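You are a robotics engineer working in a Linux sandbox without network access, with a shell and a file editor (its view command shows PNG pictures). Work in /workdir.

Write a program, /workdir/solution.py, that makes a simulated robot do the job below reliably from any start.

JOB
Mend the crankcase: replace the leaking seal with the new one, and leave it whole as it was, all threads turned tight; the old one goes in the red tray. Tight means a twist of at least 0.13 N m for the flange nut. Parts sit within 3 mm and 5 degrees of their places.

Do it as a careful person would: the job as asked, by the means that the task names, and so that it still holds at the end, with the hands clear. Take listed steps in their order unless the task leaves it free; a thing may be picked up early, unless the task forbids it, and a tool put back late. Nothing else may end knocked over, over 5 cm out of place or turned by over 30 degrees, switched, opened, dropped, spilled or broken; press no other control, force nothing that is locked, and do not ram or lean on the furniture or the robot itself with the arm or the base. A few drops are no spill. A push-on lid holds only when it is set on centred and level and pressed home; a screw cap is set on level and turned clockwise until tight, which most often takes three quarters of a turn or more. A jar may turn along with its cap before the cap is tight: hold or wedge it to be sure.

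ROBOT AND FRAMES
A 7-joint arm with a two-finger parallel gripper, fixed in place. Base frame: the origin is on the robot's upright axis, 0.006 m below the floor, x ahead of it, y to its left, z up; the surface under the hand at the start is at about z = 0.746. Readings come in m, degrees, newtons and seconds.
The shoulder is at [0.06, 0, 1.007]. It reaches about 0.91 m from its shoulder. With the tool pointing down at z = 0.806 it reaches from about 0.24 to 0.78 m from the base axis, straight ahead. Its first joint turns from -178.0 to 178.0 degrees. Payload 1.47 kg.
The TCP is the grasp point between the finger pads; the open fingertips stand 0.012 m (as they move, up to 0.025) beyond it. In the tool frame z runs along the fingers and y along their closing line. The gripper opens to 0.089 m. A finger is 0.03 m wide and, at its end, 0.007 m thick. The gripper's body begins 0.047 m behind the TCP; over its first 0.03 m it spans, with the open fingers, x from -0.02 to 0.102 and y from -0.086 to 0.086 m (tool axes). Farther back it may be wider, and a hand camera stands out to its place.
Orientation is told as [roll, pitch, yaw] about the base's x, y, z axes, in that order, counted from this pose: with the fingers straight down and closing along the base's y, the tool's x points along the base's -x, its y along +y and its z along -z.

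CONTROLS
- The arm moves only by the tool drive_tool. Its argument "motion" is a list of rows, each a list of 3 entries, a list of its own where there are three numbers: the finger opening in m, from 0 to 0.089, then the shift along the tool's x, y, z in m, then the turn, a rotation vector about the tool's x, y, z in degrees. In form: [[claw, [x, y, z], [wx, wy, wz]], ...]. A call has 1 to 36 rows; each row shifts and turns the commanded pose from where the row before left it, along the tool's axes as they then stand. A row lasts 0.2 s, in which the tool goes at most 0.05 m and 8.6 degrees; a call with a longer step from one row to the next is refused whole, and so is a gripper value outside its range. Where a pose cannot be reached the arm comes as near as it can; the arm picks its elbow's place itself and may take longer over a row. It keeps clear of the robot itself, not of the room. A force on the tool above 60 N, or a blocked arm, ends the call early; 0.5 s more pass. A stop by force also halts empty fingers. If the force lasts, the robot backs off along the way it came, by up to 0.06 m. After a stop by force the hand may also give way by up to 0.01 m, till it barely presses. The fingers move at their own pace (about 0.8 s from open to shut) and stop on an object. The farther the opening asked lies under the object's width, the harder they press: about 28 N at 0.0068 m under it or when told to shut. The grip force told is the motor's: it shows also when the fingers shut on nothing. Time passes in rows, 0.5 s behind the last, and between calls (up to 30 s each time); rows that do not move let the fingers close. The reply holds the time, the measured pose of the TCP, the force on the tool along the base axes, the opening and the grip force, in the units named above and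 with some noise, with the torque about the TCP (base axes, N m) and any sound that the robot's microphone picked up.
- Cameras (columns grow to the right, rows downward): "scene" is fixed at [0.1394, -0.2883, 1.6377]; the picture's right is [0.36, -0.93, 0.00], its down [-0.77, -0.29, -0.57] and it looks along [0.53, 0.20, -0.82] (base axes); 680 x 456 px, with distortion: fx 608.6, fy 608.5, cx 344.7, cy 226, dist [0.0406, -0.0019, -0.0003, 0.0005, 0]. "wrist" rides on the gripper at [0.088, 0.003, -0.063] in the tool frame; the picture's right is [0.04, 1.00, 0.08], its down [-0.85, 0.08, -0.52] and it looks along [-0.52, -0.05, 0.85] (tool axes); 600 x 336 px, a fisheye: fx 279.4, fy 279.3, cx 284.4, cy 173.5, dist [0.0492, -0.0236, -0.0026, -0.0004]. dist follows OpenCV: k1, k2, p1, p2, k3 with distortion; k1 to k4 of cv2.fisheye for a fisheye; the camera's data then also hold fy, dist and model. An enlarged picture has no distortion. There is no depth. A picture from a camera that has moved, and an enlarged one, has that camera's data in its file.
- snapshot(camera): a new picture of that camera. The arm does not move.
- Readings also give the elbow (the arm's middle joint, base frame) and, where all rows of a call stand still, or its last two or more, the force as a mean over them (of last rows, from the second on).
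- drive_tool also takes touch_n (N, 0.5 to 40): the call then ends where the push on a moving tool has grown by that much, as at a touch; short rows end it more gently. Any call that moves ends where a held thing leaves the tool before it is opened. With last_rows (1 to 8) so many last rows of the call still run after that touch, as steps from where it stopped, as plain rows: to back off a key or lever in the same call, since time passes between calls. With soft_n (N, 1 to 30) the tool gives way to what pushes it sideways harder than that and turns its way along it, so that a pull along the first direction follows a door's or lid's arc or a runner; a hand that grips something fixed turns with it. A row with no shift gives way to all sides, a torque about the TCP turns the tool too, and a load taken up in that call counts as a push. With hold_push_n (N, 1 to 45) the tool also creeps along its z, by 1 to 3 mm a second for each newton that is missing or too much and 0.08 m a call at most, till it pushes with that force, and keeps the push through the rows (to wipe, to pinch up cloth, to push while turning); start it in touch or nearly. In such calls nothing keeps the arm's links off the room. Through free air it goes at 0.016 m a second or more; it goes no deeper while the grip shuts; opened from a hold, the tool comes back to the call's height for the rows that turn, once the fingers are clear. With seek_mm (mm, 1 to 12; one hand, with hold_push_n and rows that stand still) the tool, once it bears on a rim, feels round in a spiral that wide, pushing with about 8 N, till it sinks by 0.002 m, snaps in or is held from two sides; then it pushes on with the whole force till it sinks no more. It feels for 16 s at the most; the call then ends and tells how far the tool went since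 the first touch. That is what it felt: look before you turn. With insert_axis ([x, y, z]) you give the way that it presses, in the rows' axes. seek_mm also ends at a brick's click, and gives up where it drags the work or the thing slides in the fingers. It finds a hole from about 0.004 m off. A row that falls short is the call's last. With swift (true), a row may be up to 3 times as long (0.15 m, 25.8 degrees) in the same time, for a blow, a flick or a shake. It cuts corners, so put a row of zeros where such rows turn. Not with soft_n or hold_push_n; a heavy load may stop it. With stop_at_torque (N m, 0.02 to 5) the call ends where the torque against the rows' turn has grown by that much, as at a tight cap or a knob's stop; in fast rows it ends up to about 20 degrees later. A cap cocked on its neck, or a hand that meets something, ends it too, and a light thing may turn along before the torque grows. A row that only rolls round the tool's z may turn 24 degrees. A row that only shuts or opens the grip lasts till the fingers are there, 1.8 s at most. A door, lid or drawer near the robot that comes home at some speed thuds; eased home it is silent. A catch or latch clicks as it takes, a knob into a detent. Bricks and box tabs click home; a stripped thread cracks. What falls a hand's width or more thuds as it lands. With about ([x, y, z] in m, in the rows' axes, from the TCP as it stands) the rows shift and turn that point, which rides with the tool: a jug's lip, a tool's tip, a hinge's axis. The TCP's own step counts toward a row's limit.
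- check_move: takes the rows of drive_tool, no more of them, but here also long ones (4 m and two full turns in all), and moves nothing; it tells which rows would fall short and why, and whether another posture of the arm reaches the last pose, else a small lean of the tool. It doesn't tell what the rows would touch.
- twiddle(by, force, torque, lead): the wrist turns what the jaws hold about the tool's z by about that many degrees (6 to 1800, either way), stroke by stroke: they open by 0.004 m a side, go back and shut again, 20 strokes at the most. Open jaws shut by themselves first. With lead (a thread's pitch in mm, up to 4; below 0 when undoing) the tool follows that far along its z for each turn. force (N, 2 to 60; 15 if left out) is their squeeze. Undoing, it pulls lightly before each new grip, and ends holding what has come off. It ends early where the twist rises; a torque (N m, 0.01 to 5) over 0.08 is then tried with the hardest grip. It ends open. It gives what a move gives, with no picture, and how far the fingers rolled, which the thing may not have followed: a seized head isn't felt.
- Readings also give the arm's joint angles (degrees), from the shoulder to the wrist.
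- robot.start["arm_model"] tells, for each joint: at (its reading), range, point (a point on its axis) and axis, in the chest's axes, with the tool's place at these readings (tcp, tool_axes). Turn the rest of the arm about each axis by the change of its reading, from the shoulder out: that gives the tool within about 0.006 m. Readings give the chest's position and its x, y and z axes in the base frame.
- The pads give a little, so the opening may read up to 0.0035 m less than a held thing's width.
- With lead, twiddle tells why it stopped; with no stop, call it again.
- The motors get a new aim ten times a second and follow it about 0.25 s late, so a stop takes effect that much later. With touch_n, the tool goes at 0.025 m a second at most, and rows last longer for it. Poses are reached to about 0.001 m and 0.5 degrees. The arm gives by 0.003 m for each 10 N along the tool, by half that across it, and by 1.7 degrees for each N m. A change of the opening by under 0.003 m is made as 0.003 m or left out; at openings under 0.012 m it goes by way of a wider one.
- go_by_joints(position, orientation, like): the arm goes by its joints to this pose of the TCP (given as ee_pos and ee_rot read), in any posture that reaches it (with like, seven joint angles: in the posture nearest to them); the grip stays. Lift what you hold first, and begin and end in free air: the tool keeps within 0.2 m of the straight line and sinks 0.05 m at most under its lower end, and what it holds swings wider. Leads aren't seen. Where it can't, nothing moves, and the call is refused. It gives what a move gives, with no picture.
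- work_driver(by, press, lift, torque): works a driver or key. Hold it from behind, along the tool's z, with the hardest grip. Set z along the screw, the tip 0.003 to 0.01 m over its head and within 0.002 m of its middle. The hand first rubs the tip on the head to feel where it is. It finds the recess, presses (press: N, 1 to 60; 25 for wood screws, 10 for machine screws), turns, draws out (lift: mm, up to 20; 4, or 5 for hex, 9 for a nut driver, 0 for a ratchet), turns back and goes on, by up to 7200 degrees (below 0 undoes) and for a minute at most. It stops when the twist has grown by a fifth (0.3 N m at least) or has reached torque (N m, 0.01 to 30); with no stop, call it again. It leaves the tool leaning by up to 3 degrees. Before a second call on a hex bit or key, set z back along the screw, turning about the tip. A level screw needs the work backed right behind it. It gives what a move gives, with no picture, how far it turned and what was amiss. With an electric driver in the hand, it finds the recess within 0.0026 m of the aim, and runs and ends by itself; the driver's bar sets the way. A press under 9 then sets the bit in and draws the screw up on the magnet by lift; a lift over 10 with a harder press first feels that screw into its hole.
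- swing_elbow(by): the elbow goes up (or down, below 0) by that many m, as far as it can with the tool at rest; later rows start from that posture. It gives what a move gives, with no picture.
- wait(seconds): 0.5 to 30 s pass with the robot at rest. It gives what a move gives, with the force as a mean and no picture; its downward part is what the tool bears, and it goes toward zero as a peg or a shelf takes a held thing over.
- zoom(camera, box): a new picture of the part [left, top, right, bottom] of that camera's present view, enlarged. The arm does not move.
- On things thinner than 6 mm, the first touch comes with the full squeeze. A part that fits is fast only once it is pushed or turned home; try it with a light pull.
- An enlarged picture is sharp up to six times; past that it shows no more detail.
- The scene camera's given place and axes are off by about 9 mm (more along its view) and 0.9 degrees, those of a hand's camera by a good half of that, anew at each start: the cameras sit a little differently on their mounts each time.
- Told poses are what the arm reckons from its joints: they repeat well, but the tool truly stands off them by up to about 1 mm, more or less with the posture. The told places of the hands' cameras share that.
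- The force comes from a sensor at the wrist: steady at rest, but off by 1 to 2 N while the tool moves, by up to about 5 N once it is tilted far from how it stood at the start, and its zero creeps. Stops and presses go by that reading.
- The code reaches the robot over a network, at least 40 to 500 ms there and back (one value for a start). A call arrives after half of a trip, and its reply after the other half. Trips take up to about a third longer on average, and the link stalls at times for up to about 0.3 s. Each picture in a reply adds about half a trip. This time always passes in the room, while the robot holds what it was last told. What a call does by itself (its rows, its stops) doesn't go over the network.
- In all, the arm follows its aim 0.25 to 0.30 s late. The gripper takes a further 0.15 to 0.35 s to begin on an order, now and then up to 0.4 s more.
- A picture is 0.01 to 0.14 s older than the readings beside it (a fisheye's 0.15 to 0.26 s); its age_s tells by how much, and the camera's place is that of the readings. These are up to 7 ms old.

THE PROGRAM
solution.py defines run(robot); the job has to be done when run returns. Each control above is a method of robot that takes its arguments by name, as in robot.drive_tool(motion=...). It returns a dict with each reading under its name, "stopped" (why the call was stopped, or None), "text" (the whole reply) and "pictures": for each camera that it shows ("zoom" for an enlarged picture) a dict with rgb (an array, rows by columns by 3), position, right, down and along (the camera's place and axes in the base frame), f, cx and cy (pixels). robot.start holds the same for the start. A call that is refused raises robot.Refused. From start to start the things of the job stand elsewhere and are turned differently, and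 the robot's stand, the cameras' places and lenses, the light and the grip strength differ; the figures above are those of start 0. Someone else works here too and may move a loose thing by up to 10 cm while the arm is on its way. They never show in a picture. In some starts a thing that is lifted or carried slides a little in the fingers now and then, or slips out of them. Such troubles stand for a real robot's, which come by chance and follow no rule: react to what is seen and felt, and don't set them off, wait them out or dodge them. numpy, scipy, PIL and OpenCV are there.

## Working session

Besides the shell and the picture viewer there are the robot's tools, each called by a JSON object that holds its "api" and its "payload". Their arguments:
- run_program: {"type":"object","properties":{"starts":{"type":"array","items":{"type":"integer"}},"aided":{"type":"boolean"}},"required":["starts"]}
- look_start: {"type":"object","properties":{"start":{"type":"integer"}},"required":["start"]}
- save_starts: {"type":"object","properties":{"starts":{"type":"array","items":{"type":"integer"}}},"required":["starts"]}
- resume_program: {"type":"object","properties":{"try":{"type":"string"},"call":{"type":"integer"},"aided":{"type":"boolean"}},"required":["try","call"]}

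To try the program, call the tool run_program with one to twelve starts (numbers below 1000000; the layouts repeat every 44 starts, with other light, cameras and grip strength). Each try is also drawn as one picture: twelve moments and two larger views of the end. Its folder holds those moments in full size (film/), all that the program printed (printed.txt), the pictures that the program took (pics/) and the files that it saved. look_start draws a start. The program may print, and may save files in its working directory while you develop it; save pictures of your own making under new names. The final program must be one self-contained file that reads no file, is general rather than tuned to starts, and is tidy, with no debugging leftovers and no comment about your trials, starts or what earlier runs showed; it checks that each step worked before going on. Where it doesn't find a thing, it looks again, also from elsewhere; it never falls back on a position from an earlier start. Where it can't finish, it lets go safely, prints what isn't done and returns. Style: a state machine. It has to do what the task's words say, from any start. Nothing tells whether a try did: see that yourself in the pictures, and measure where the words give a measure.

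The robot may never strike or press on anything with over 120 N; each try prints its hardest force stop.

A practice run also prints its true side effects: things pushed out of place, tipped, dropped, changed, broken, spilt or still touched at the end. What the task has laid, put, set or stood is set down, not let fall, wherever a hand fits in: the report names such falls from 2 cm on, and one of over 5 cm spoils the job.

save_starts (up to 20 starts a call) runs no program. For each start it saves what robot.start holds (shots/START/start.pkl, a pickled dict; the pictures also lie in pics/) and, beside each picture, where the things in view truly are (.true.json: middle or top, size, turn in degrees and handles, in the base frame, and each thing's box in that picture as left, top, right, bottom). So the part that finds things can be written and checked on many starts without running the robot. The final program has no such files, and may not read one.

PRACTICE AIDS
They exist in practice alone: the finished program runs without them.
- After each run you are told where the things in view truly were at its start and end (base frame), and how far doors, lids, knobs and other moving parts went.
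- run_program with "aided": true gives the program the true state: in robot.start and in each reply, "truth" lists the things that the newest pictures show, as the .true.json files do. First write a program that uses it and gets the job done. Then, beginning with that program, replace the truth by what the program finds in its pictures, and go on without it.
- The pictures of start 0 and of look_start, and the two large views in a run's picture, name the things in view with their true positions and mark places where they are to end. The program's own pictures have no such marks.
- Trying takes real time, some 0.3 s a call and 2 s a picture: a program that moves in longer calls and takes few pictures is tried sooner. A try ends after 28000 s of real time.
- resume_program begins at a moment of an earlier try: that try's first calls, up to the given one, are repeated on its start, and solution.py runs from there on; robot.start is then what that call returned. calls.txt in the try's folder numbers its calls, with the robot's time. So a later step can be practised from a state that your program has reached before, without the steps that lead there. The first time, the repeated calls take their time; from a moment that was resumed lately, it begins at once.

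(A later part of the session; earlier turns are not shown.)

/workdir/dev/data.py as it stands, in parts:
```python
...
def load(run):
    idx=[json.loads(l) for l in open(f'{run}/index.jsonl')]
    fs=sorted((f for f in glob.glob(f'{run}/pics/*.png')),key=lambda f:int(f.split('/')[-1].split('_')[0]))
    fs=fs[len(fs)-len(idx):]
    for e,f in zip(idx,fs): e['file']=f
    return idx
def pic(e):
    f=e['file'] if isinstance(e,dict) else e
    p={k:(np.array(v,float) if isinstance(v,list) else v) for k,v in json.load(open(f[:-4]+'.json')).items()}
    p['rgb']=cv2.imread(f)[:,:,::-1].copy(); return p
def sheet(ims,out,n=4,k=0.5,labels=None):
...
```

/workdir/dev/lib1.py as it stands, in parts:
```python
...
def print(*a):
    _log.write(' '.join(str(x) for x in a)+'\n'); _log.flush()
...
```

View /workdir/view/m.png

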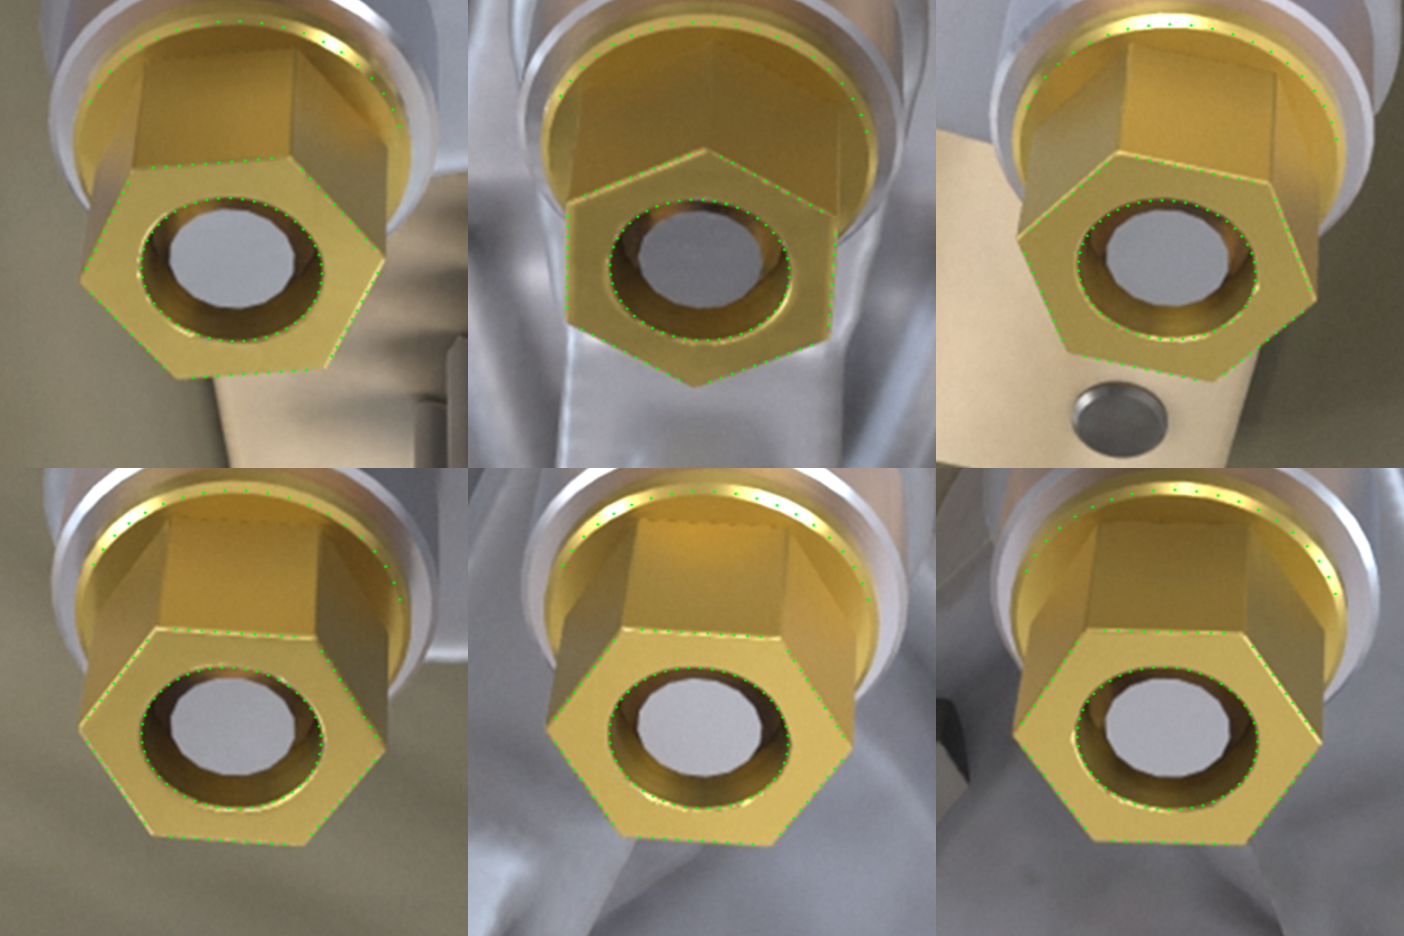

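```bash
cd /workdir && ls && ls src dev runs && for f in src/*.py; do echo "#### $f"; cat $f; done
```

```text
dev
pics
runs
shots
solution.py
src
start0
view
dev:
cal1.py
data.py
layout.py
lib0.py
lib1.py
mont.py
off.py
ortho.py
regress.py
survey.py
survey.txt

runs:
002_start1
005_start10
006_start0
007_start1
008_start1
008_start2
008_start3
009_start1
009_start8
010_start1
011_start1
011_start8
012_start1
013_start1
014_start1
015_start1
016_start1

src:
00_head.py
10_geometry.py
20_sizes.py
30_view.py
#### src/00_head.py
"""Replace the crankcase's leaking seal and build the crankcase up again."""
import cv2
import numpy as np
from scipy import ndimage
from scipy.optimize import least_squares
from scipy.spatial.transform import Rotation

#### src/10_geometry.py
# ---------------------------------------------------------------- geometry

MM = 0.001
UP = np.array([0.0, 0.0, 1.0])
FINGERS_DOWN = np.diag([-1.0, 1.0, -1.0])


def wrap(angle, period=360.0):
    return (angle + period / 2) % period - period / 2


def heading(angle):
    return np.array([np.cos(np.radians(angle)), np.sin(np.radians(angle)), 0.0])


def bearing(vector):
    return float(np.degrees(np.arctan2(vector[1], vector[0])))


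def flat_distance(a, b):
    return float(np.hypot(a[0] - b[0], a[1] - b[1]))


def at_height(point, z):
    return np.array([point[0], point[1], z])


def turn(vector):
    """Rotation matrix of a rotation vector in degrees."""
    return Rotation.from_rotvec(vector, degrees=True).as_matrix()


def turn_vector(matrix):
    return Rotation.from_matrix(matrix).as_rotvec(degrees=True)


def hand_axes(side, lean=0.0):
    """Tool axes with the camera toward the bearing `side` and the fingers leaning that way."""
    return turn(heading(side - 90) * lean) @ turn(UP * (side + 180)) @ FINGERS_DOWN


class Pose:
    """A place `p` and axes `R`."""

    def __init__(self, p, R=None):
        self.p = np.array(p, float)
        self.R = np.eye(3) if R is None else R

    def __matmul__(self, other):
        return Pose(self.p + self.R @ other.p, self.R @ other.R)

    def inverse(self):
        return Pose(-self.R.T @ self.p, self.R.T)

    def outer(self, points):
        return np.asarray(points) @ self.R.T + self.p

    def inner(self, points):
        return (np.asarray(points) - self.p) @ self.R

    def shifted(self, shift):
        return Pose(self.p + shift, self.R)

    def at(self, z):
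        return Pose(at_height(self.p, z), self.R)

    def nudged(self, step, axes=np.eye(3)):
        """Shifted by step[:3] (mm) and turned on the spot by step[3:] (degrees), in `axes`."""
        return Pose(self.p + axes @ step[:3] * MM, turn(axes @ step[3:]) @ self.R)

    @property
    def yaw(self):
        return bearing(self.R[:, 0])

    @property
    def tilt(self):
        return float(np.degrees(np.arccos(np.clip(self.R[2, 2], -1, 1))))


def upright(point, yaw=0.0):
    return Pose(point, turn(UP * yaw))


#### src/20_sizes.py
# ---------------------------------------------------------------- the hand's shape

def tip_reach(width):
    """How far the fingertips stand beyond the TCP at this opening."""
    return float(np.interp(width / MM, [0, 12, 20, 35, 50, 70, 89],
                           [23.4, 24.2, 24.4, 23.7, 21.9, 17.7, 11.5])) * MM


def finger_boxes(width):
    """Boxes in the tool frame round both fingers and their links."""
    tip, half = tip_reach(width), width / 2
    for side in (-1, 1):
        for depth, thickness, front, back in ((16, 8, -0.5, 42), (11, 16, 7, 42), (17, 50, 36, 90)):
            near, far = sorted([side * (half + 0.3 * MM), side * (half + thickness * MM)])
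            yield (np.array([-depth * MM, near, tip - back * MM]),
                   np.array([depth * MM, far, tip - front * MM]))


#### src/30_view.py
# ---------------------------------------------------------------- pictures

def sample(image, pixels):
    """Bilinear values of `image` at an array of pixels, zero outside."""
    flat = np.clip(pixels.reshape(-1, 2), -9, 9999).astype(np.float32)
    padded = np.resize(flat, (-(-len(flat) // 512), 512, 2))
    values = cv2.remap(image, padded, None, cv2.INTER_LINEAR)
    return values.reshape(-1, *image.shape[2:])[:len(flat)].reshape(pixels.shape[:-1] + image.shape[2:])


def told_pose(picture):
    axes = np.column_stack([picture["right"], picture["down"], picture["along"]])
    return Pose(picture["position"], Rotation.from_matrix(axes).as_matrix())


class View:
    """A picture, the pose of its camera and, for the hand's camera, the hand that is in the way."""

    def __init__(self, picture, pose=None, tool=None, width=None):
        self.picture = picture
        self.rgb = picture["rgb"]
        self.pose = pose or told_pose(picture)
        self.tool, self.width = tool, width
        self.cache = {}

    def project(self, points):
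        lens = self.picture
        x, y, z = np.moveaxis(self.pose.inner(points), -1, 0)
        if lens.get("model") == "fisheye":
            radius = np.hypot(x, y) + 1e-9
            angle = np.minimum(np.arctan2(radius, z), 1.5)
            gain = angle * np.polyval([*lens["dist"][::-1], 1], angle ** 2) / radius
        else:
            gain = 1 / np.maximum(z, 1e-3)
            if lens.get("dist") is not None:
                square = np.minimum((x * x + y * y) * gain ** 2, 1.0)
                gain = gain * (1 + lens["dist"][0] * square + lens["dist"][1] * square ** 2)
        return np.stack([lens["cx"] + lens["f"] * gain * x,
                         lens["cy"] + lens.get("fy", lens["f"]) * gain * y], -1)

    def pixels_per_mm(self, point):
        beside = np.asarray(point) + self.pose.R[:, 0] * MM
        return float(np.linalg.norm(self.project(beside) - self.project(point)))

    def shows(self, points, margin=3):
        """Which points lie in the picture and are not behind a finger."""
        pixels = self.project(points)
        height, width = self.rgb.shape[:2]
        rays = self.pose.inner(points)
        shown = ((pixels > margin) & (pixels < [width - 1 - margin, height - 1 - margin])).all(-1)
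        shown &= rays[..., 2] > 0.52 * np.linalg.norm(rays, axis=-1)
        if self.tool is not None:
            eye = self.tool.inner(self.pose.p)
            rays = self.tool.inner(points) - eye + 1e-9
            for low, high in finger_boxes(self.width):
                a, b = (low - eye) / rays, (high - eye) / rays
                enter, leave = np.minimum(a, b).max(-1), np.maximum(a, b).min(-1)
                shown &= (enter > leave) | (enter > 1)
        return shown

    def channels(self, blur):
        """Log brightness, yellow against blue, and green against purple."""
        if ("channels", blur) not in self.cache:
            smooth = cv2.GaussianBlur(self.rgb.astype(np.float32), (0, 0), blur)
            r, g, b = np.moveaxis(np.log(smooth + 12), -1, 0)
            self.cache["channels", blur] = np.stack([(r + g + b) / 3, r - b, g - (r + b) / 2], -1)
        return self.cache["channels", blur]

    def gradients(self, blur):
        if ("gradients", blur) not in self.cache:
            image = self.channels(blur)
            self.cache["gradients", blur] = tuple(cv2.Sobel(image, -1, *way, scale=1 / 8)
                                                  for way in ((1, 0), (0, 1)))
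        return self.cache["gradients", blur]

    def grain(self, blur):
        """The direction of edges as (cos, sin) of the doubled angle, of length 1 at a clear edge."""
        if ("grain", blur) not in self.cache:
            fine = max(1.0, 0.6 * blur)
            gx, gy = self.gradients(fine)
            xx, yy, xy = (cv2.GaussianBlur(v.sum(-1), (0, 0), blur) for v in (gx * gx, gy * gy, gx * gy))
            self.cache["grain", blur] = np.stack([xx - yy, 2 * xy], -1) / (
                xx + yy + (FAINT_EDGE / np.hypot(fine, blur)) ** 2)[..., None]
        return self.cache["grain", blur]


# ---------------------------------------------------------------- outlines and their fitting

FAINT_EDGE = 0.03


class Outline:
    """Points on a part's edges, their tangents, and the way each must face the camera to be seen."""

    def __init__(self, curves, posts=()):
        self.points, self.tangents, self.facing = (np.concatenate(part) for part in zip(*curves))
        self.posts = np.array(posts, float).reshape(-1, 5)

    def scaled(self, scale):
        return Outline([(self.points * scale, self.tangents, self.facing)], self.posts * scale)

    def exposed(self, eye):
        """Which points the part itself leaves free toward `eye`; posts are (x, y, radius, low, high)."""
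        rays = eye - self.points
        free = (rays * self.facing).sum(-1) > 0.1 * np.linalg.norm(rays, axis=-1)
        for x, y, radius, low, high in self.posts:
            span = np.sort(np.clip((np.array([[low], [high]]) - self.points[:, 2]) / rays[:, 2], 0, 1), 0)
            offset = self.points[:, :2] - [x, y]
            nearest = np.clip(-(offset * rays[:, :2]).sum(-1) / (rays[:, :2] ** 2).sum(-1), *span)
            miss = np.linalg.norm(offset + nearest[:, None] * rays[:, :2], axis=-1)
            free &= (miss > radius) | (span[1] < 1e-3)
        return free


def ring(radius, z, rim="top", centre=(0, 0), arc=(0, 360), count=48):
    """A level circle, sizes in mm. A "top" rim shows from above, a "side" rim on its near half."""
    angles = np.radians(np.linspace(*arc, count, endpoint=False))
    outward = np.column_stack([np.cos(angles), np.sin(angles), 0 * angles])
    facing = {"top": 0 * outward + UP, "bottom": 0 * outward - UP, "side": outward}[rim]
    return (outward * radius + [*centre, z]) * MM, np.cross(UP, outward), facing


def line(a, b, count=10, facing=UP):
    a, b = np.array(a, float), np.array(b, float)
    steps = np.linspace(0.12, 0.88, count)[:, None]
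    return ((a + steps * (b - a)) * MM, np.tile((b - a) / np.linalg.norm(b - a), (count, 1)),
            np.tile(facing, (count, 1)))


def polygon(corners, count=10):
    return [line(a, b, count) for a, b in zip(corners, [*corners[1:], corners[0]])]


def image_normals(view, points, tangents):
    pixels = view.project(points)
    along = view.project(points + 1e-4 * tangents) - pixels
    along /= np.linalg.norm(along, axis=-1, keepdims=True) + 1e-12
    return pixels, np.stack([-along[..., 1], along[..., 0]], -1)


def agreement(view, outline, pose, blur, shifts=np.zeros((1, 3))):
    """How well the picture's edges run along the outline (-1 to 1), for each shift of the pose."""
    exposed = outline.exposed(pose.inner(view.pose.p))
    points = pose.outer(outline.points[exposed]) + shifts[:, None]
    pixels, normals = image_normals(view, points, outline.tangents[exposed] @ pose.R.T)
    nx, ny = normals[..., 0], normals[..., 1]
    grain = sample(view.grain(blur), pixels)
    shown = view.shows(points)
    total = ((grain[..., 0] * (nx * nx - ny * ny) + grain[..., 1] * 2 * nx * ny) * shown).sum(-1)
    return total / np.maximum(shown.sum(-1), 0.6 * exposed.sum() + 1)


def grid(reach, step, axes=((1, 0, 0), (0, 1, 0))):
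    count = int(np.ceil(reach / step))
    steps = np.mgrid[-count:count + 1, -count:count + 1].reshape(2, -1).T * step
    return steps[np.hypot(*steps.T) <= reach + step / 2] @ np.array(axes, float)


def search(view, outline, poses, reach, step, axes=((1, 0, 0), (0, 1, 0))):
    """The best of `poses`, each shifted over a disc in the plane of `axes`."""
    blur = round(max(1.0, 0.6 * step / MM * view.pixels_per_mm(poses[0].p)), 1)
    shifts = grid(reach, step, axes)
    scores = np.array([agreement(view, outline, pose, blur, shifts) for pose in poses])
    which, where = np.unravel_index(scores.argmax(), scores.shape)
    return poses[which].shifted(shifts[where])


class Edges:
    """The picture's edges next to an outline at a pose, looked for within `reach` pixels."""

    def __init__(self, view, outline, pose, reach):
        points = pose.outer(outline.points)
        chosen = np.flatnonzero(outline.exposed(pose.inner(view.pose.p)) & view.shows(points, reach + 2))
        self.points, self.pixels, self.normals = np.zeros((0, 3)), np.zeros((0, 2)), np.zeros((0, 2))
        if not len(chosen):
            return
        pixels, normals = image_normals(view, points[chosen], outline.tangents[chosen] @ pose.R.T)
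        offsets = np.arange(-reach - 0.25, reach + 0.3, 0.25)
        probes = pixels[:, None] + offsets[:, None] * normals[:, None]
        gx, gy = (sample(image, probes) for image in view.gradients(1.5))
        strength = np.linalg.norm(gx * normals[:, :1, None] + gy * normals[:, 1:, None], axis=-1)
        strength = ndimage.gaussian_filter1d(strength, 2.0, axis=1, mode="nearest")
        inner = strength[:, 1:-1]
        peaks = inner * (inner >= strength[:, :-2]) * (inner > strength[:, 2:])
        best = (np.sqrt(peaks) * np.exp(-0.5 * (offsets[1:-1] / reach) ** 2)).argmax(1)
        weight = np.minimum(1, peaks[np.arange(len(best)), best] / FAINT_EDGE)
        self.points = outline.points[chosen]
        self.pixels = pixels + offsets[1:-1][best, None] * normals
        self.normals = normals * weight[:, None]

    def misses(self, view, pose, scale=1.0):
        return ((view.project(pose.outer(self.points * scale)) - self.pixels) * self.normals).sum(-1)


def refine(views, outline, pose, slack, axes=np.eye(3), reaches=(8, 5, 3)):
    """Fit the pose to the edges. `slack`: how far each of its six values may be off (mm, degrees)."""
    slack = np.array(slack, float)
    start, values = pose, np.zeros(6)
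    for reach in reaches:
        edges = [Edges(view, outline, pose, reach) for view in views]

        def misses(values):
            trial = start.nudged(values * slack, axes)
            return np.concatenate([e.misses(view, trial) for e, view in zip(edges, views)] + [values])

        values = least_squares(misses, values, loss="soft_l1", f_scale=reach / 5, max_nfev=15).x
        pose = start.nudged(values * slack, axes)
    return pose
```

```bash
cd /workdir && for f in dev/lib1.py dev/data.py dev/off.py dev/cal1.py dev/layout.py; do echo "#### $f"; cat $f; done
```

```text
#### dev/lib1.py
import numpy as np, cv2, time, json
from scipy.spatial.transform import Rotation as Rot
_log=open('log.txt','w')
def print(*a):
    _log.write(' '.join(str(x) for x in a)+'\n'); _log.flush()
R0=np.diag([-1.,1.,-1.])
def RM(rpy): return Rot.from_euler('xyz',rpy,degrees=True).as_matrix()@R0
def down(yaw): return RM([0,0,yaw])
def rpy(R): return Rot.from_matrix(R@R0).as_euler('xyz',degrees=True)
def wrap(a): return (a+180)%360-180
def tip(w): return np.interp(w,[0,.012,.02,.035,.05,.07,.089],[.0235,.0243,.0245,.0238,.0219,.0177,.0115])
Z=[0,0,0]
def extra(r):
    return [l for l in r['text'].split('\n') if l.split(':')[0] not in ('clock','ee_pos','ee_rot','contact_force','ft_torque','width','gripper_force','joint angles','elbow','chest position','chest axes',"joints allow a turn about the tool's z of")]
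class Arm:
    def __init__(s,robot):
        s.r=robot; s.take(robot.start); s.claw=min(0.089,robot.start['width']); s.cp=s.p.copy(); s.cR=s.R.copy()
    def take(s,rep,tag=''):
        s.last=rep; s.p=np.array(rep['ee_pos']); s.R=RM(rep['ee_rot'])
        if tag: print(tag,'t',rep['clock'],rep['ee_pos'],rep['ee_rot'],'F',rep['contact_force'],'T',rep['ft_torque'],'w',rep['width'],rep['gripper_force'],'j7',rep['joint angles'][6],[e[:110] for e in extra(rep)])
        return rep
    def move(s,p,R=None,claw=None,step=0.04,ang=8.,tag='',**kw):
        R=s.cR if R is None else R; p=np.array(p,float)
        if claw is not None: s.claw=claw
        dp=p-s.cp; w=Rot.from_matrix(s.cR.T@R).as_rotvec()
        n=max(1,int(np.ceil(max(np.linalg.norm(dp)/step,np.degrees(np.linalg.norm(w))/ang))))
        rows=[[s.claw,((s.cR@Rot.from_rotvec(w*i/n).as_matrix()).T@dp/n).tolist(),np.degrees(w/n).tolist()] for i in range(n)]
        for k in range(0,len(rows),36):
            rep=s.r.drive_tool(motion=rows[k:k+36],**kw); s.take(rep,tag or ('STOP' if rep['stopped'] else ''))
            if rep['stopped']:
                f=(s.p-s.cp)@dp/max(dp@dp,1e-12); s.cp=s.cp+f*dp; s.cR=s.cR@Rot.from_rotvec(w*f).as_matrix(); return rep
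        s.cp=p; s.cR=R
        return rep
    def z(s,z,**kw): return s.move([s.cp[0],s.cp[1],z],**kw)
    def grip(s,claw,tag='',n=1):
        s.claw=claw
        return s.take(s.r.drive_tool(motion=[[claw,Z,Z]]*n),tag)
    def roll(s,a,rate=23,tag='',**kw):
        n=int(np.ceil(abs(a)/rate))
        rep=s.take(s.r.drive_tool(motion=[[s.claw,Z,[0,0,a/n]]]*n,**kw),tag)
        if rep['stopped']: s.cR=down(rep['ee_rot'][2])
        else: s.cR=s.cR@Rot.from_rotvec([0,0,np.radians(a)]).as_matrix()
        return rep
    def wait(s,t=0.5,tag=''): return s.take(s.r.wait(seconds=t),tag)
    def jump(s,p,yaw,tag=''):
        az=np.degrees(np.arctan2(p[1],p[0]-0.06))
        like=[az,20,0,100,0,80,wrap(az-yaw+180)]
        rep=s.take(s.r.go_by_joints(position=list(map(float,p)),orientation=[0,0,float(wrap(yaw))],like=like),tag)
        s.cp=np.array(p,float); s.cR=down(yaw); return rep
def things(rep):
    T={}
    for t in rep['truth']: T.setdefault(t['name'],[]).append(t)
    return T
def project(p,X):
    d=np.atleast_2d(X)-p['position']
    x,y,z=d@p['right'],d@p['down'],d@p['along']
    if p.get('model')=='fisheye':
        r=np.hypot(x,y)+1e-12; th=np.arctan2(r,z); k=p['dist']
        td=th*(1+k[0]*th**2+k[1]*th**4+k[2]*th**6+k[3]*th**8); a,b=x/r*td,y/r*td
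    else:
        a,b=x/z,y/z
        if 'dist' in p:
            k=p['dist']; r2=a*a+b*b; g=1+k[0]*r2+k[1]*r2*r2; a,b=a*g,b*g
    return np.c_[p['cx']+p['f']*a,p['cy']+p.get('fy',p['f'])*b]
class Eye:
    def __init__(s,robot,A):
        s.r=robot; s.A=A; s.idx=open('index.jsonl','w')
        s.w=s.note('first',robot.snapshot(camera='wrist'))['pictures']['wrist']
        s.s=s.note('first',robot.snapshot(camera='scene'))['pictures']['scene']
        s.t=A.R.T@(s.w['position']-A.p); s.C=A.R.T@np.c_[s.w['right'],s.w['down'],s.w['along']]
    def note(s,tag,r,cam=''):
        l=s.A.last
        s.idx.write(json.dumps(dict(tag=tag,cam=cam,p=l['ee_pos'],rot=l['ee_rot'],w=l['width'],J=l['joint angles'],truth=r.get('truth')))+'\n'); s.idx.flush(); return r
    def snap(s,tag,cam='wrist'): return s.note(tag,s.r.snapshot(camera=cam),cam)
    def wrist(s,X,h=50,tag=''):
        C=s.A.R@s.C; p=dict(s.w,position=s.A.p+s.A.R@s.t,right=C[:,0],down=C[:,1],along=C[:,2])
        u,v=project(p,X)[0]; u=np.clip(u,h,600-h); v=np.clip(v,h,336-h)
        return s.note(tag,s.r.zoom(camera='wrist',box=[u-h,v-h,u+h,v+h]),'wrist')
    def scene(s,X,h=38,tag=''):
        u,v=project(s.s,X)[0]; u=np.clip(u,1.5*h,680-1.5*h); v=np.clip(v,h,456-h)
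        return s.note(tag,s.r.zoom(camera='scene',box=[u-1.5*h,v-h,u+1.5*h,v+h]),'scene')
def unit(a): return np.array([np.cos(np.radians(a)),np.sin(np.radians(a)),0])
def show(r,name):
    print('   truth',name,[(t['centre'],t['yaw'],t['tilt']) for t in r['truth'] if t['name']==name])
#### dev/data.py
import json, glob, cv2, numpy as np
def load(run):
    idx=[json.loads(l) for l in open(f'{run}/index.jsonl')]
    fs=sorted((f for f in glob.glob(f'{run}/pics/*.png')),key=lambda f:int(f.split('/')[-1].split('_')[0]))
    fs=fs[len(fs)-len(idx):]
    for e,f in zip(idx,fs): e['file']=f
    return idx
def pic(e):
    f=e['file'] if isinstance(e,dict) else e
    p={k:(np.array(v,float) if isinstance(v,list) else v) for k,v in json.load(open(f[:-4]+'.json')).items()}
    p['rgb']=cv2.imread(f)[:,:,::-1].copy(); return p
def sheet(ims,out,n=4,k=0.5,labels=None):
    ims=[cv2.resize(i,None,fx=k,fy=k,interpolation=cv2.INTER_AREA) for i in ims]
    H=max(i.shape[0] for i in ims); W=max(i.shape[1] for i in ims); cells=[]
    for j,i in enumerate(ims):
        c=np.zeros((H,W,3),np.uint8); c[:i.shape[0],:i.shape[1]]=i[:,:,::-1]
        if labels: cv2.putText(c,str(labels[j]),(3,13),0,0.45,(0,255,0),1)
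        cells.append(c)
    while len(cells)%n: cells.append(np.zeros((H,W,3),np.uint8))
    cv2.imwrite(out,np.vstack([np.hstack(cells[j:j+n]) for j in range(0,len(cells),n)]))
if __name__=='__main__':
    import sys,re
    n=int(sys.argv[1]); k=float(sys.argv[2]); pat=sys.argv[3]
    es=[e for r in sys.argv[4:] for e in load(r) if re.search(pat,e['tag'])]
    sheet([pic(e)['rgb'] for e in es],'view/m.png',n,k,[e['file'].split('/')[-1].split('_')[0]+' '+e['tag'] for e in es])
#### dev/off.py
import sys,glob; sys.path.insert(0,'/workdir/dev')
from data import *
for _f in sorted(glob.glob('/workdir/src/*.py')): exec(compile(open(_f).read(),_f,'exec'))
def toolpose(e): return Pose(e['p'],Rotation.from_euler('xyz',e['rot'],degrees=True).as_matrix()@FINGERS_DOWN)
def draw(v,items,k=1,crop=None):
    im=cv2.resize(v.rgb,None,fx=k,fy=k,interpolation=cv2.INTER_CUBIC)
    im=np.clip(im*(110/max(40,im.mean())),0,255).astype(np.uint8)
    for o,p in items:
        X=p.outer(o.points); m=o.exposed(p.inner(v.pose.p))&v.shows(X)
        for u in (v.project(X[m])+0.5)*k-0.5: cv2.circle(im,tuple(int(round(a*8)) for a in u),8,(0,255,0),-1,cv2.LINE_AA,3)
    if crop:
        c=(v.project(items[0][1].outer(items[0][0].points)).mean(0)*k); im=cv2.getRectSubPix(im,(crop,crop),(float(round(c[0])),float(round(c[1]))))
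    return im
#### dev/cal1.py
from off import *
from layout import truth
def nut(af=12.7,bore=4.3,fl=8.15,fh=1.5,h=10.6):
    return Outline(polygon([heading(a)*af/np.sqrt(3)+UP*h for a in range(0,360,60)])+[ring(bore,h),ring(fl,fh,'side')])
for run,st in (('runs/009_start1',1),('runs/009_start8',8)):
    idx=load(run); es=[e for e in idx if e['tag'].startswith('cal')]
    T=truth(st); N=[np.array(t['centre'])+[0,0,0] for t in T['flange nut']]; a0=T['splash shield'][0]['yaw']+90
    ms=[toolpose(e).inverse()@told_pose(pic(e)) for e in es]
    told=Pose(np.mean([m.p for m in ms],0),Rotation.from_matrix([m.R for m in ms]).mean().as_matrix()); print(told.p,np.std([m.p for m in ms],0))
    views=[]; poses=[]; O=nut()
    for e in es:
        p=pic(e); v=View(p,None,told_pose(p)@told.inverse(),e['w']); i=int(e['tag'][3]); v.i=i
        g=N[i]-UP*0.0053
        q=search(v,O,[upright(g,a) for a in range(0,60,10)],0.014,0.0005)
        q=refine([v],O,q,[3,3,3,0,0,10]); views.append(v); poses.append(q)
        print(i,np.round((q.p-g)*1e3,1),round(wrap(q.yaw-a0,60),1),agreement(v,O,q,1.5).round(2))
    edges=[Edges(v,O,q,3) for v,q in zip(views,poses)]
    def unpack(x):
        return told.nudged(x[:6]),[upright(N[i]-UP*0.0053+x[6+3*i:9+3*i]*MM,a0+x[15+i]) for i in range(3)]
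    def res(x):
        m,P=unpack(x); out=[]
        for k,(v,e,q) in enumerate(zip(views,edges,poses)):
            v.pose=v.tool.shifted(x[19+3*k:22+3*k]*MM)@m
            p=P[v.i]; p=upright(p.p,q.yaw+wrap(p.yaw-q.yaw,60))
            out.append(e.misses(v,p,1+x[18]/100)*0.3)
        return np.concatenate(out+[x[:3]/4,x[3:6]/0.4,x[19:]/0.2])
    r=least_squares(res,np.zeros(19+3*len(views)),loss='soft_l1'); x=r.x; res(x)
    print('mount',x[:6].round(2),'nuts',x[6:18].round(2),'scale',x[18]); print('sd',np.sqrt(np.diag(np.linalg.inv(r.jac.T@r.jac)))[:19].round(2)); print(x[19:].reshape(-1,3).T.round(2))
    m,P=unpack(x)
    if st==8: sheet([draw(v,[(O.scaled(1+x[18]/100),P[v.i])],2,520) for v in views[3:6]+views[8:10]+views[12:13]],'view/m.png',3,0.9)
#### dev/layout.py
import pickle, json, numpy as np
def truth(s):
    T={}
    for c in ('scene','wrist'):
        for t in json.load(open(f'shots/{s}/pics/000_{c}.true.json'))['things']:
            T.setdefault(t['name'],{})[tuple(np.round(t.get('centre',t.get('top')),2))]=t
    return {k:list(v.values()) for k,v in T.items()}
if __name__=='__main__':
  for s in list(range(44))+[44,88]:
    T=truth(s); sh=T['splash shield'][0]; c=np.array(sh['centre']); a=np.radians(sh['yaw']+90)
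    R=np.array([[np.cos(a),np.sin(a)],[-np.sin(a),np.cos(a)]])
    def rel(n):
        if n not in T: return '-'
        t=T[n][0]; p=np.array(t.get('centre',t.get('top'))); q=R@(p[:2]-c[:2])
        return '(%4d,%4d) r%.2f y%4d'%(q[0]*1e3,q[1]*1e3,np.hypot(*p[:2]),(t['yaw']-sh['yaw']+180)%360-180)
    N=np.array([t['centre'] for t in T['flange nut']])
    print('%2d r%.2f az%4d yaw%4d R%.1f tbl%.3f'%(s,np.hypot(*c[:2]),np.degrees(np.arctan2(c[1],c[0])),sh['yaw']+90,1e3*np.linalg.norm(N[:,:2]-c[:2],axis=1).mean(),T['new seal'][0]['foot_top_z'][0]),'seal',rel('new seal'),T['new seal'][0]['tilt'],'tray',rel('red tray'),'peg',rel('peg board'))
```

View /workdir/start0/pics/000_scene.png

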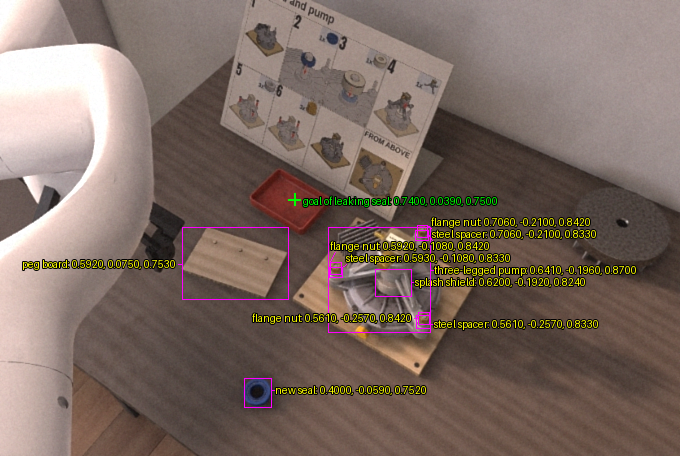

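```bash
cd /workdir && for r in 009_start1 009_start8 011_start1 011_start8 012_start1 013_start1 014_start1 015_start1 016_start1; do python3 - <<E
import sys; sys.path.insert(0,'dev')
from data import *
try:
    print('$r',[e['file'].split('/')[-1].split('_')[0]+':'+e['tag']+('/s' if e['cam']=='scene' else '') for e in load('runs/$r')])
except Exception as x: print('$r',x)
E
done; cat dev/mont.py dev/ortho.py
```

```text
009_start1 ['001:first', '002:first', '007:pump', '010:pump', '014:pump', '017:pump', '021:pump', '024:pump', '032:cal0', '036:cal0', '039:cal0', '045:cal0', '048:cal0', '052:cal0', '106:undo', '113:undo', '120:undo', '127:undo', '133:held nut', '142:parked flange nut', '148:spacer on', '151:held spacer on', '155:held spacer', '156:stud in pump', '165:parked steel spacer', '172:cal1', '176:cal1', '180:cal1', '183:cal1', '253:undo', '259:undo', '265:undo', '272:undo', '278:undo', '285:undo', '290:held nut', '299:parked flange nut', '304:spacer on', '307:held spacer on', '310:held spacer', '311:stud in pump', '320:parked steel spacer', '327:cal2', '330:cal2', '335:cal2', '338:cal2', '405:undo', '411:undo', '417:undo', '423:undo', '430:undo', '436:undo', '441:held nut', '450:parked flange nut', '455:spacer on', '458:held spacer on', '461:held spacer', '462:stud in pump', '470:parked steel spacer']
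009_start8 ['001:first', '002:first', '007:pump', '011:pump', '014:pump', '018:pump', '022:pump', '025:pump', '033:cal0', '037:cal0', '040:cal0', '046:cal0', '049:cal0', '053:cal0', '108:undo', '115:undo', '122:undo', '129:undo', '134:held nut', '143:parked flange nut', '149:spacer on', '152:held spacer on', '156:held spacer', '157:stud in pump', '166:parked steel spacer', '174:cal1', '177:cal1', '182:cal1', '185:cal1', '254:undo', '261:undo', '267:undo', '274:undo', '280:undo', '286:undo', '292:held nut', '300:parked flange nut', '306:spacer on', '309:held spacer on', '312:held spacer', '313:stud in pump', '322:parked steel spacer', '329:cal2', '332:cal2', '337:cal2', '340:cal2', '406:undo', '413:undo', '419:undo', '425:undo', '432:undo', '438:undo', '443:held nut', '451:parked flange nut', '457:spacer on', '460:held spacer on', '463:held spacer', '464:stud in pump', '472:parked steel spacer']
011_start1 ['001:first', '002:first', '030:held nut', '040:parked flange nut', '046:spacer on', '052:held spacer', '053:stud in pump', '062:parked steel spacer', '088:held nut', '097:parked flange nut', '102:spacer on', '108:held spacer', '109:stud in pump', '117:parked steel spacer', '140:held nut', '149:parked flange nut', '154:spacer on', '159:held spacer', '160:stud in pump', '169:parked steel spacer', '176:over pump', '177:over pump/s', '180:over pump/s', '182:over pump/s', '186:held pump', '187:held pump/s', '195:parked three-legged pump', '200:shield on', '201:shield on/s', '203:shield on']
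011_start8 ['001:first', '002:first', '030:held nut', '040:parked flange nut', '046:spacer on', '052:held spacer', '053:stud in pump', '062:parked steel spacer', '089:held nut', '098:parked flange nut', '103:spacer on', '109:held spacer', '110:stud in pump', '118:parked steel spacer', '141:held nut', '150:parked flange nut', '155:spacer on', '161:held spacer', '162:stud in pump', '170:parked steel spacer', '177:over pump', '179:over pump/s', '181:over pump/s', '183:over pump/s', '187:held pump', '188:held pump/s', '196:parked three-legged pump', '202:shield on', '203:shield on/s', '204:shield on']
012_start1 ['201:first', '202:first', '209:held shield', '210:held shield/s', '218:parked splash shield', '224:old on', '225:old on/s', '228:at old/s', '231:grip old', '247:held old', '248:seat', '249:seat/s', '257:parked leaking seal']
013_start1 ['261:first', '262:first', '267:new', '272:held new', '279:new', '287:held new', '309:pushed', '313:new on', '314:new on/s', '321:parked splash shield', '331:shield on', '336:parked three-legged pump', '344:held pump', '346:pump down/s', '353:parked steel spacer', '368:parked flange nut', '376:nut down', '379:screw', '382:screw', '384:screw', '386:screw', '389:screw', '391:screw', '393:screw']
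014_start1 ['395:first', '396:first', '402:screw', '423:screw', '444:screw', '466:screw', '487:screw', '509:screw', '530:screw', '551:screw']
015_start1 ['285:first', '286:first', '294:held new', '309:pushed', '314:new on', '315:new on/s']
016_start1 ['286:first', '287:first', '295:held new', '323:pushed', '328:new on', '329:new on/s']
import sys, cv2, numpy as np
out=sys.argv[1]; n=int(sys.argv[2]); fs=sys.argv[3:]
ims=[cv2.imread(f) for f in fs]
H=max(i.shape[0] for i in ims); W=max(i.shape[1] for i in ims)
cells=[]
for f,i in zip(fs,ims):
    c=np.zeros((H,W,3),np.uint8); c[:i.shape[0],:i.shape[1]]=i
    cv2.putText(c,f.split('/')[-1][:-4],(4,14),0,0.45,(0,255,0),1); cells.append(c)
while len(cells)%n: cells.append(np.zeros((H,W,3),np.uint8))
cv2.imwrite(out,np.vstack([np.hstack(cells[k:k+n]) for k in range(0,len(cells),n)]))
import pickle, numpy as np, cv2, sys
sys.path.insert(0,'dev')
from layout import truth
from data import sheet
exec(open('dev/lib0.py').read().split('_log=')[0])
ims=[]
for s in range(44):
    d=pickle.load(open(f'shots/{s}/start.pkl','rb')); T=truth(s); sh=T['splash shield'][0]; c=np.array(sh['centre']); a=np.radians(sh['yaw']+90); zt=T['new seal'][0]['foot_top_z'][0]
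    x,y=np.meshgrid(np.arange(0.4,-0.45,-0.005),np.arange(0.45,-0.6,-0.005),indexing='ij')
    X=np.stack([c[0]+x*np.cos(a)-y*np.sin(a),c[1]+x*np.sin(a)+y*np.cos(a),x*0+zt],-1).reshape(-1,3)
    out=None
    for cam in ('scene','wrist'):
        p=d['pictures'][cam]; uv=project(p,X).astype(np.float32).reshape(*x.shape,2)
        im=cv2.remap(cv2.GaussianBlur(p['rgb'],(0,0),0.8),uv[...,0],uv[...,1],cv2.INTER_LINEAR)
        out=im if out is None else np.where(out.sum(2,keepdims=True)>0,out,im)
    ims.append(out)
sheet(ims,'view/m.png',8,1.0,list(range(44)))
```

```bash
cd /workdir && python3 - <<'E'
import sys; sys.path.insert(0,'dev')
from data import *
es=[e for e in load('runs/011_start1') if int(e['file'].split('/')[-1][:3]) in (30,40,46,52,53,62,176,186,195,200,203)]+[e for e in load('runs/012_start1') if int(e['file'].split('/')[-1][:3]) in (209,218,224,231,247,248,257)]+[e for e in load('runs/013_start1') if int(e['file'].split('/')[-1][:3]) in (267,272)]
sheet([pic(e)['rgb'] for e in es],'view/m.png',5,0.62,[e['file'].split('/')[-1].split('_')[0]+' '+e['tag'] for e in es])
E
```

```text
(no output)
```

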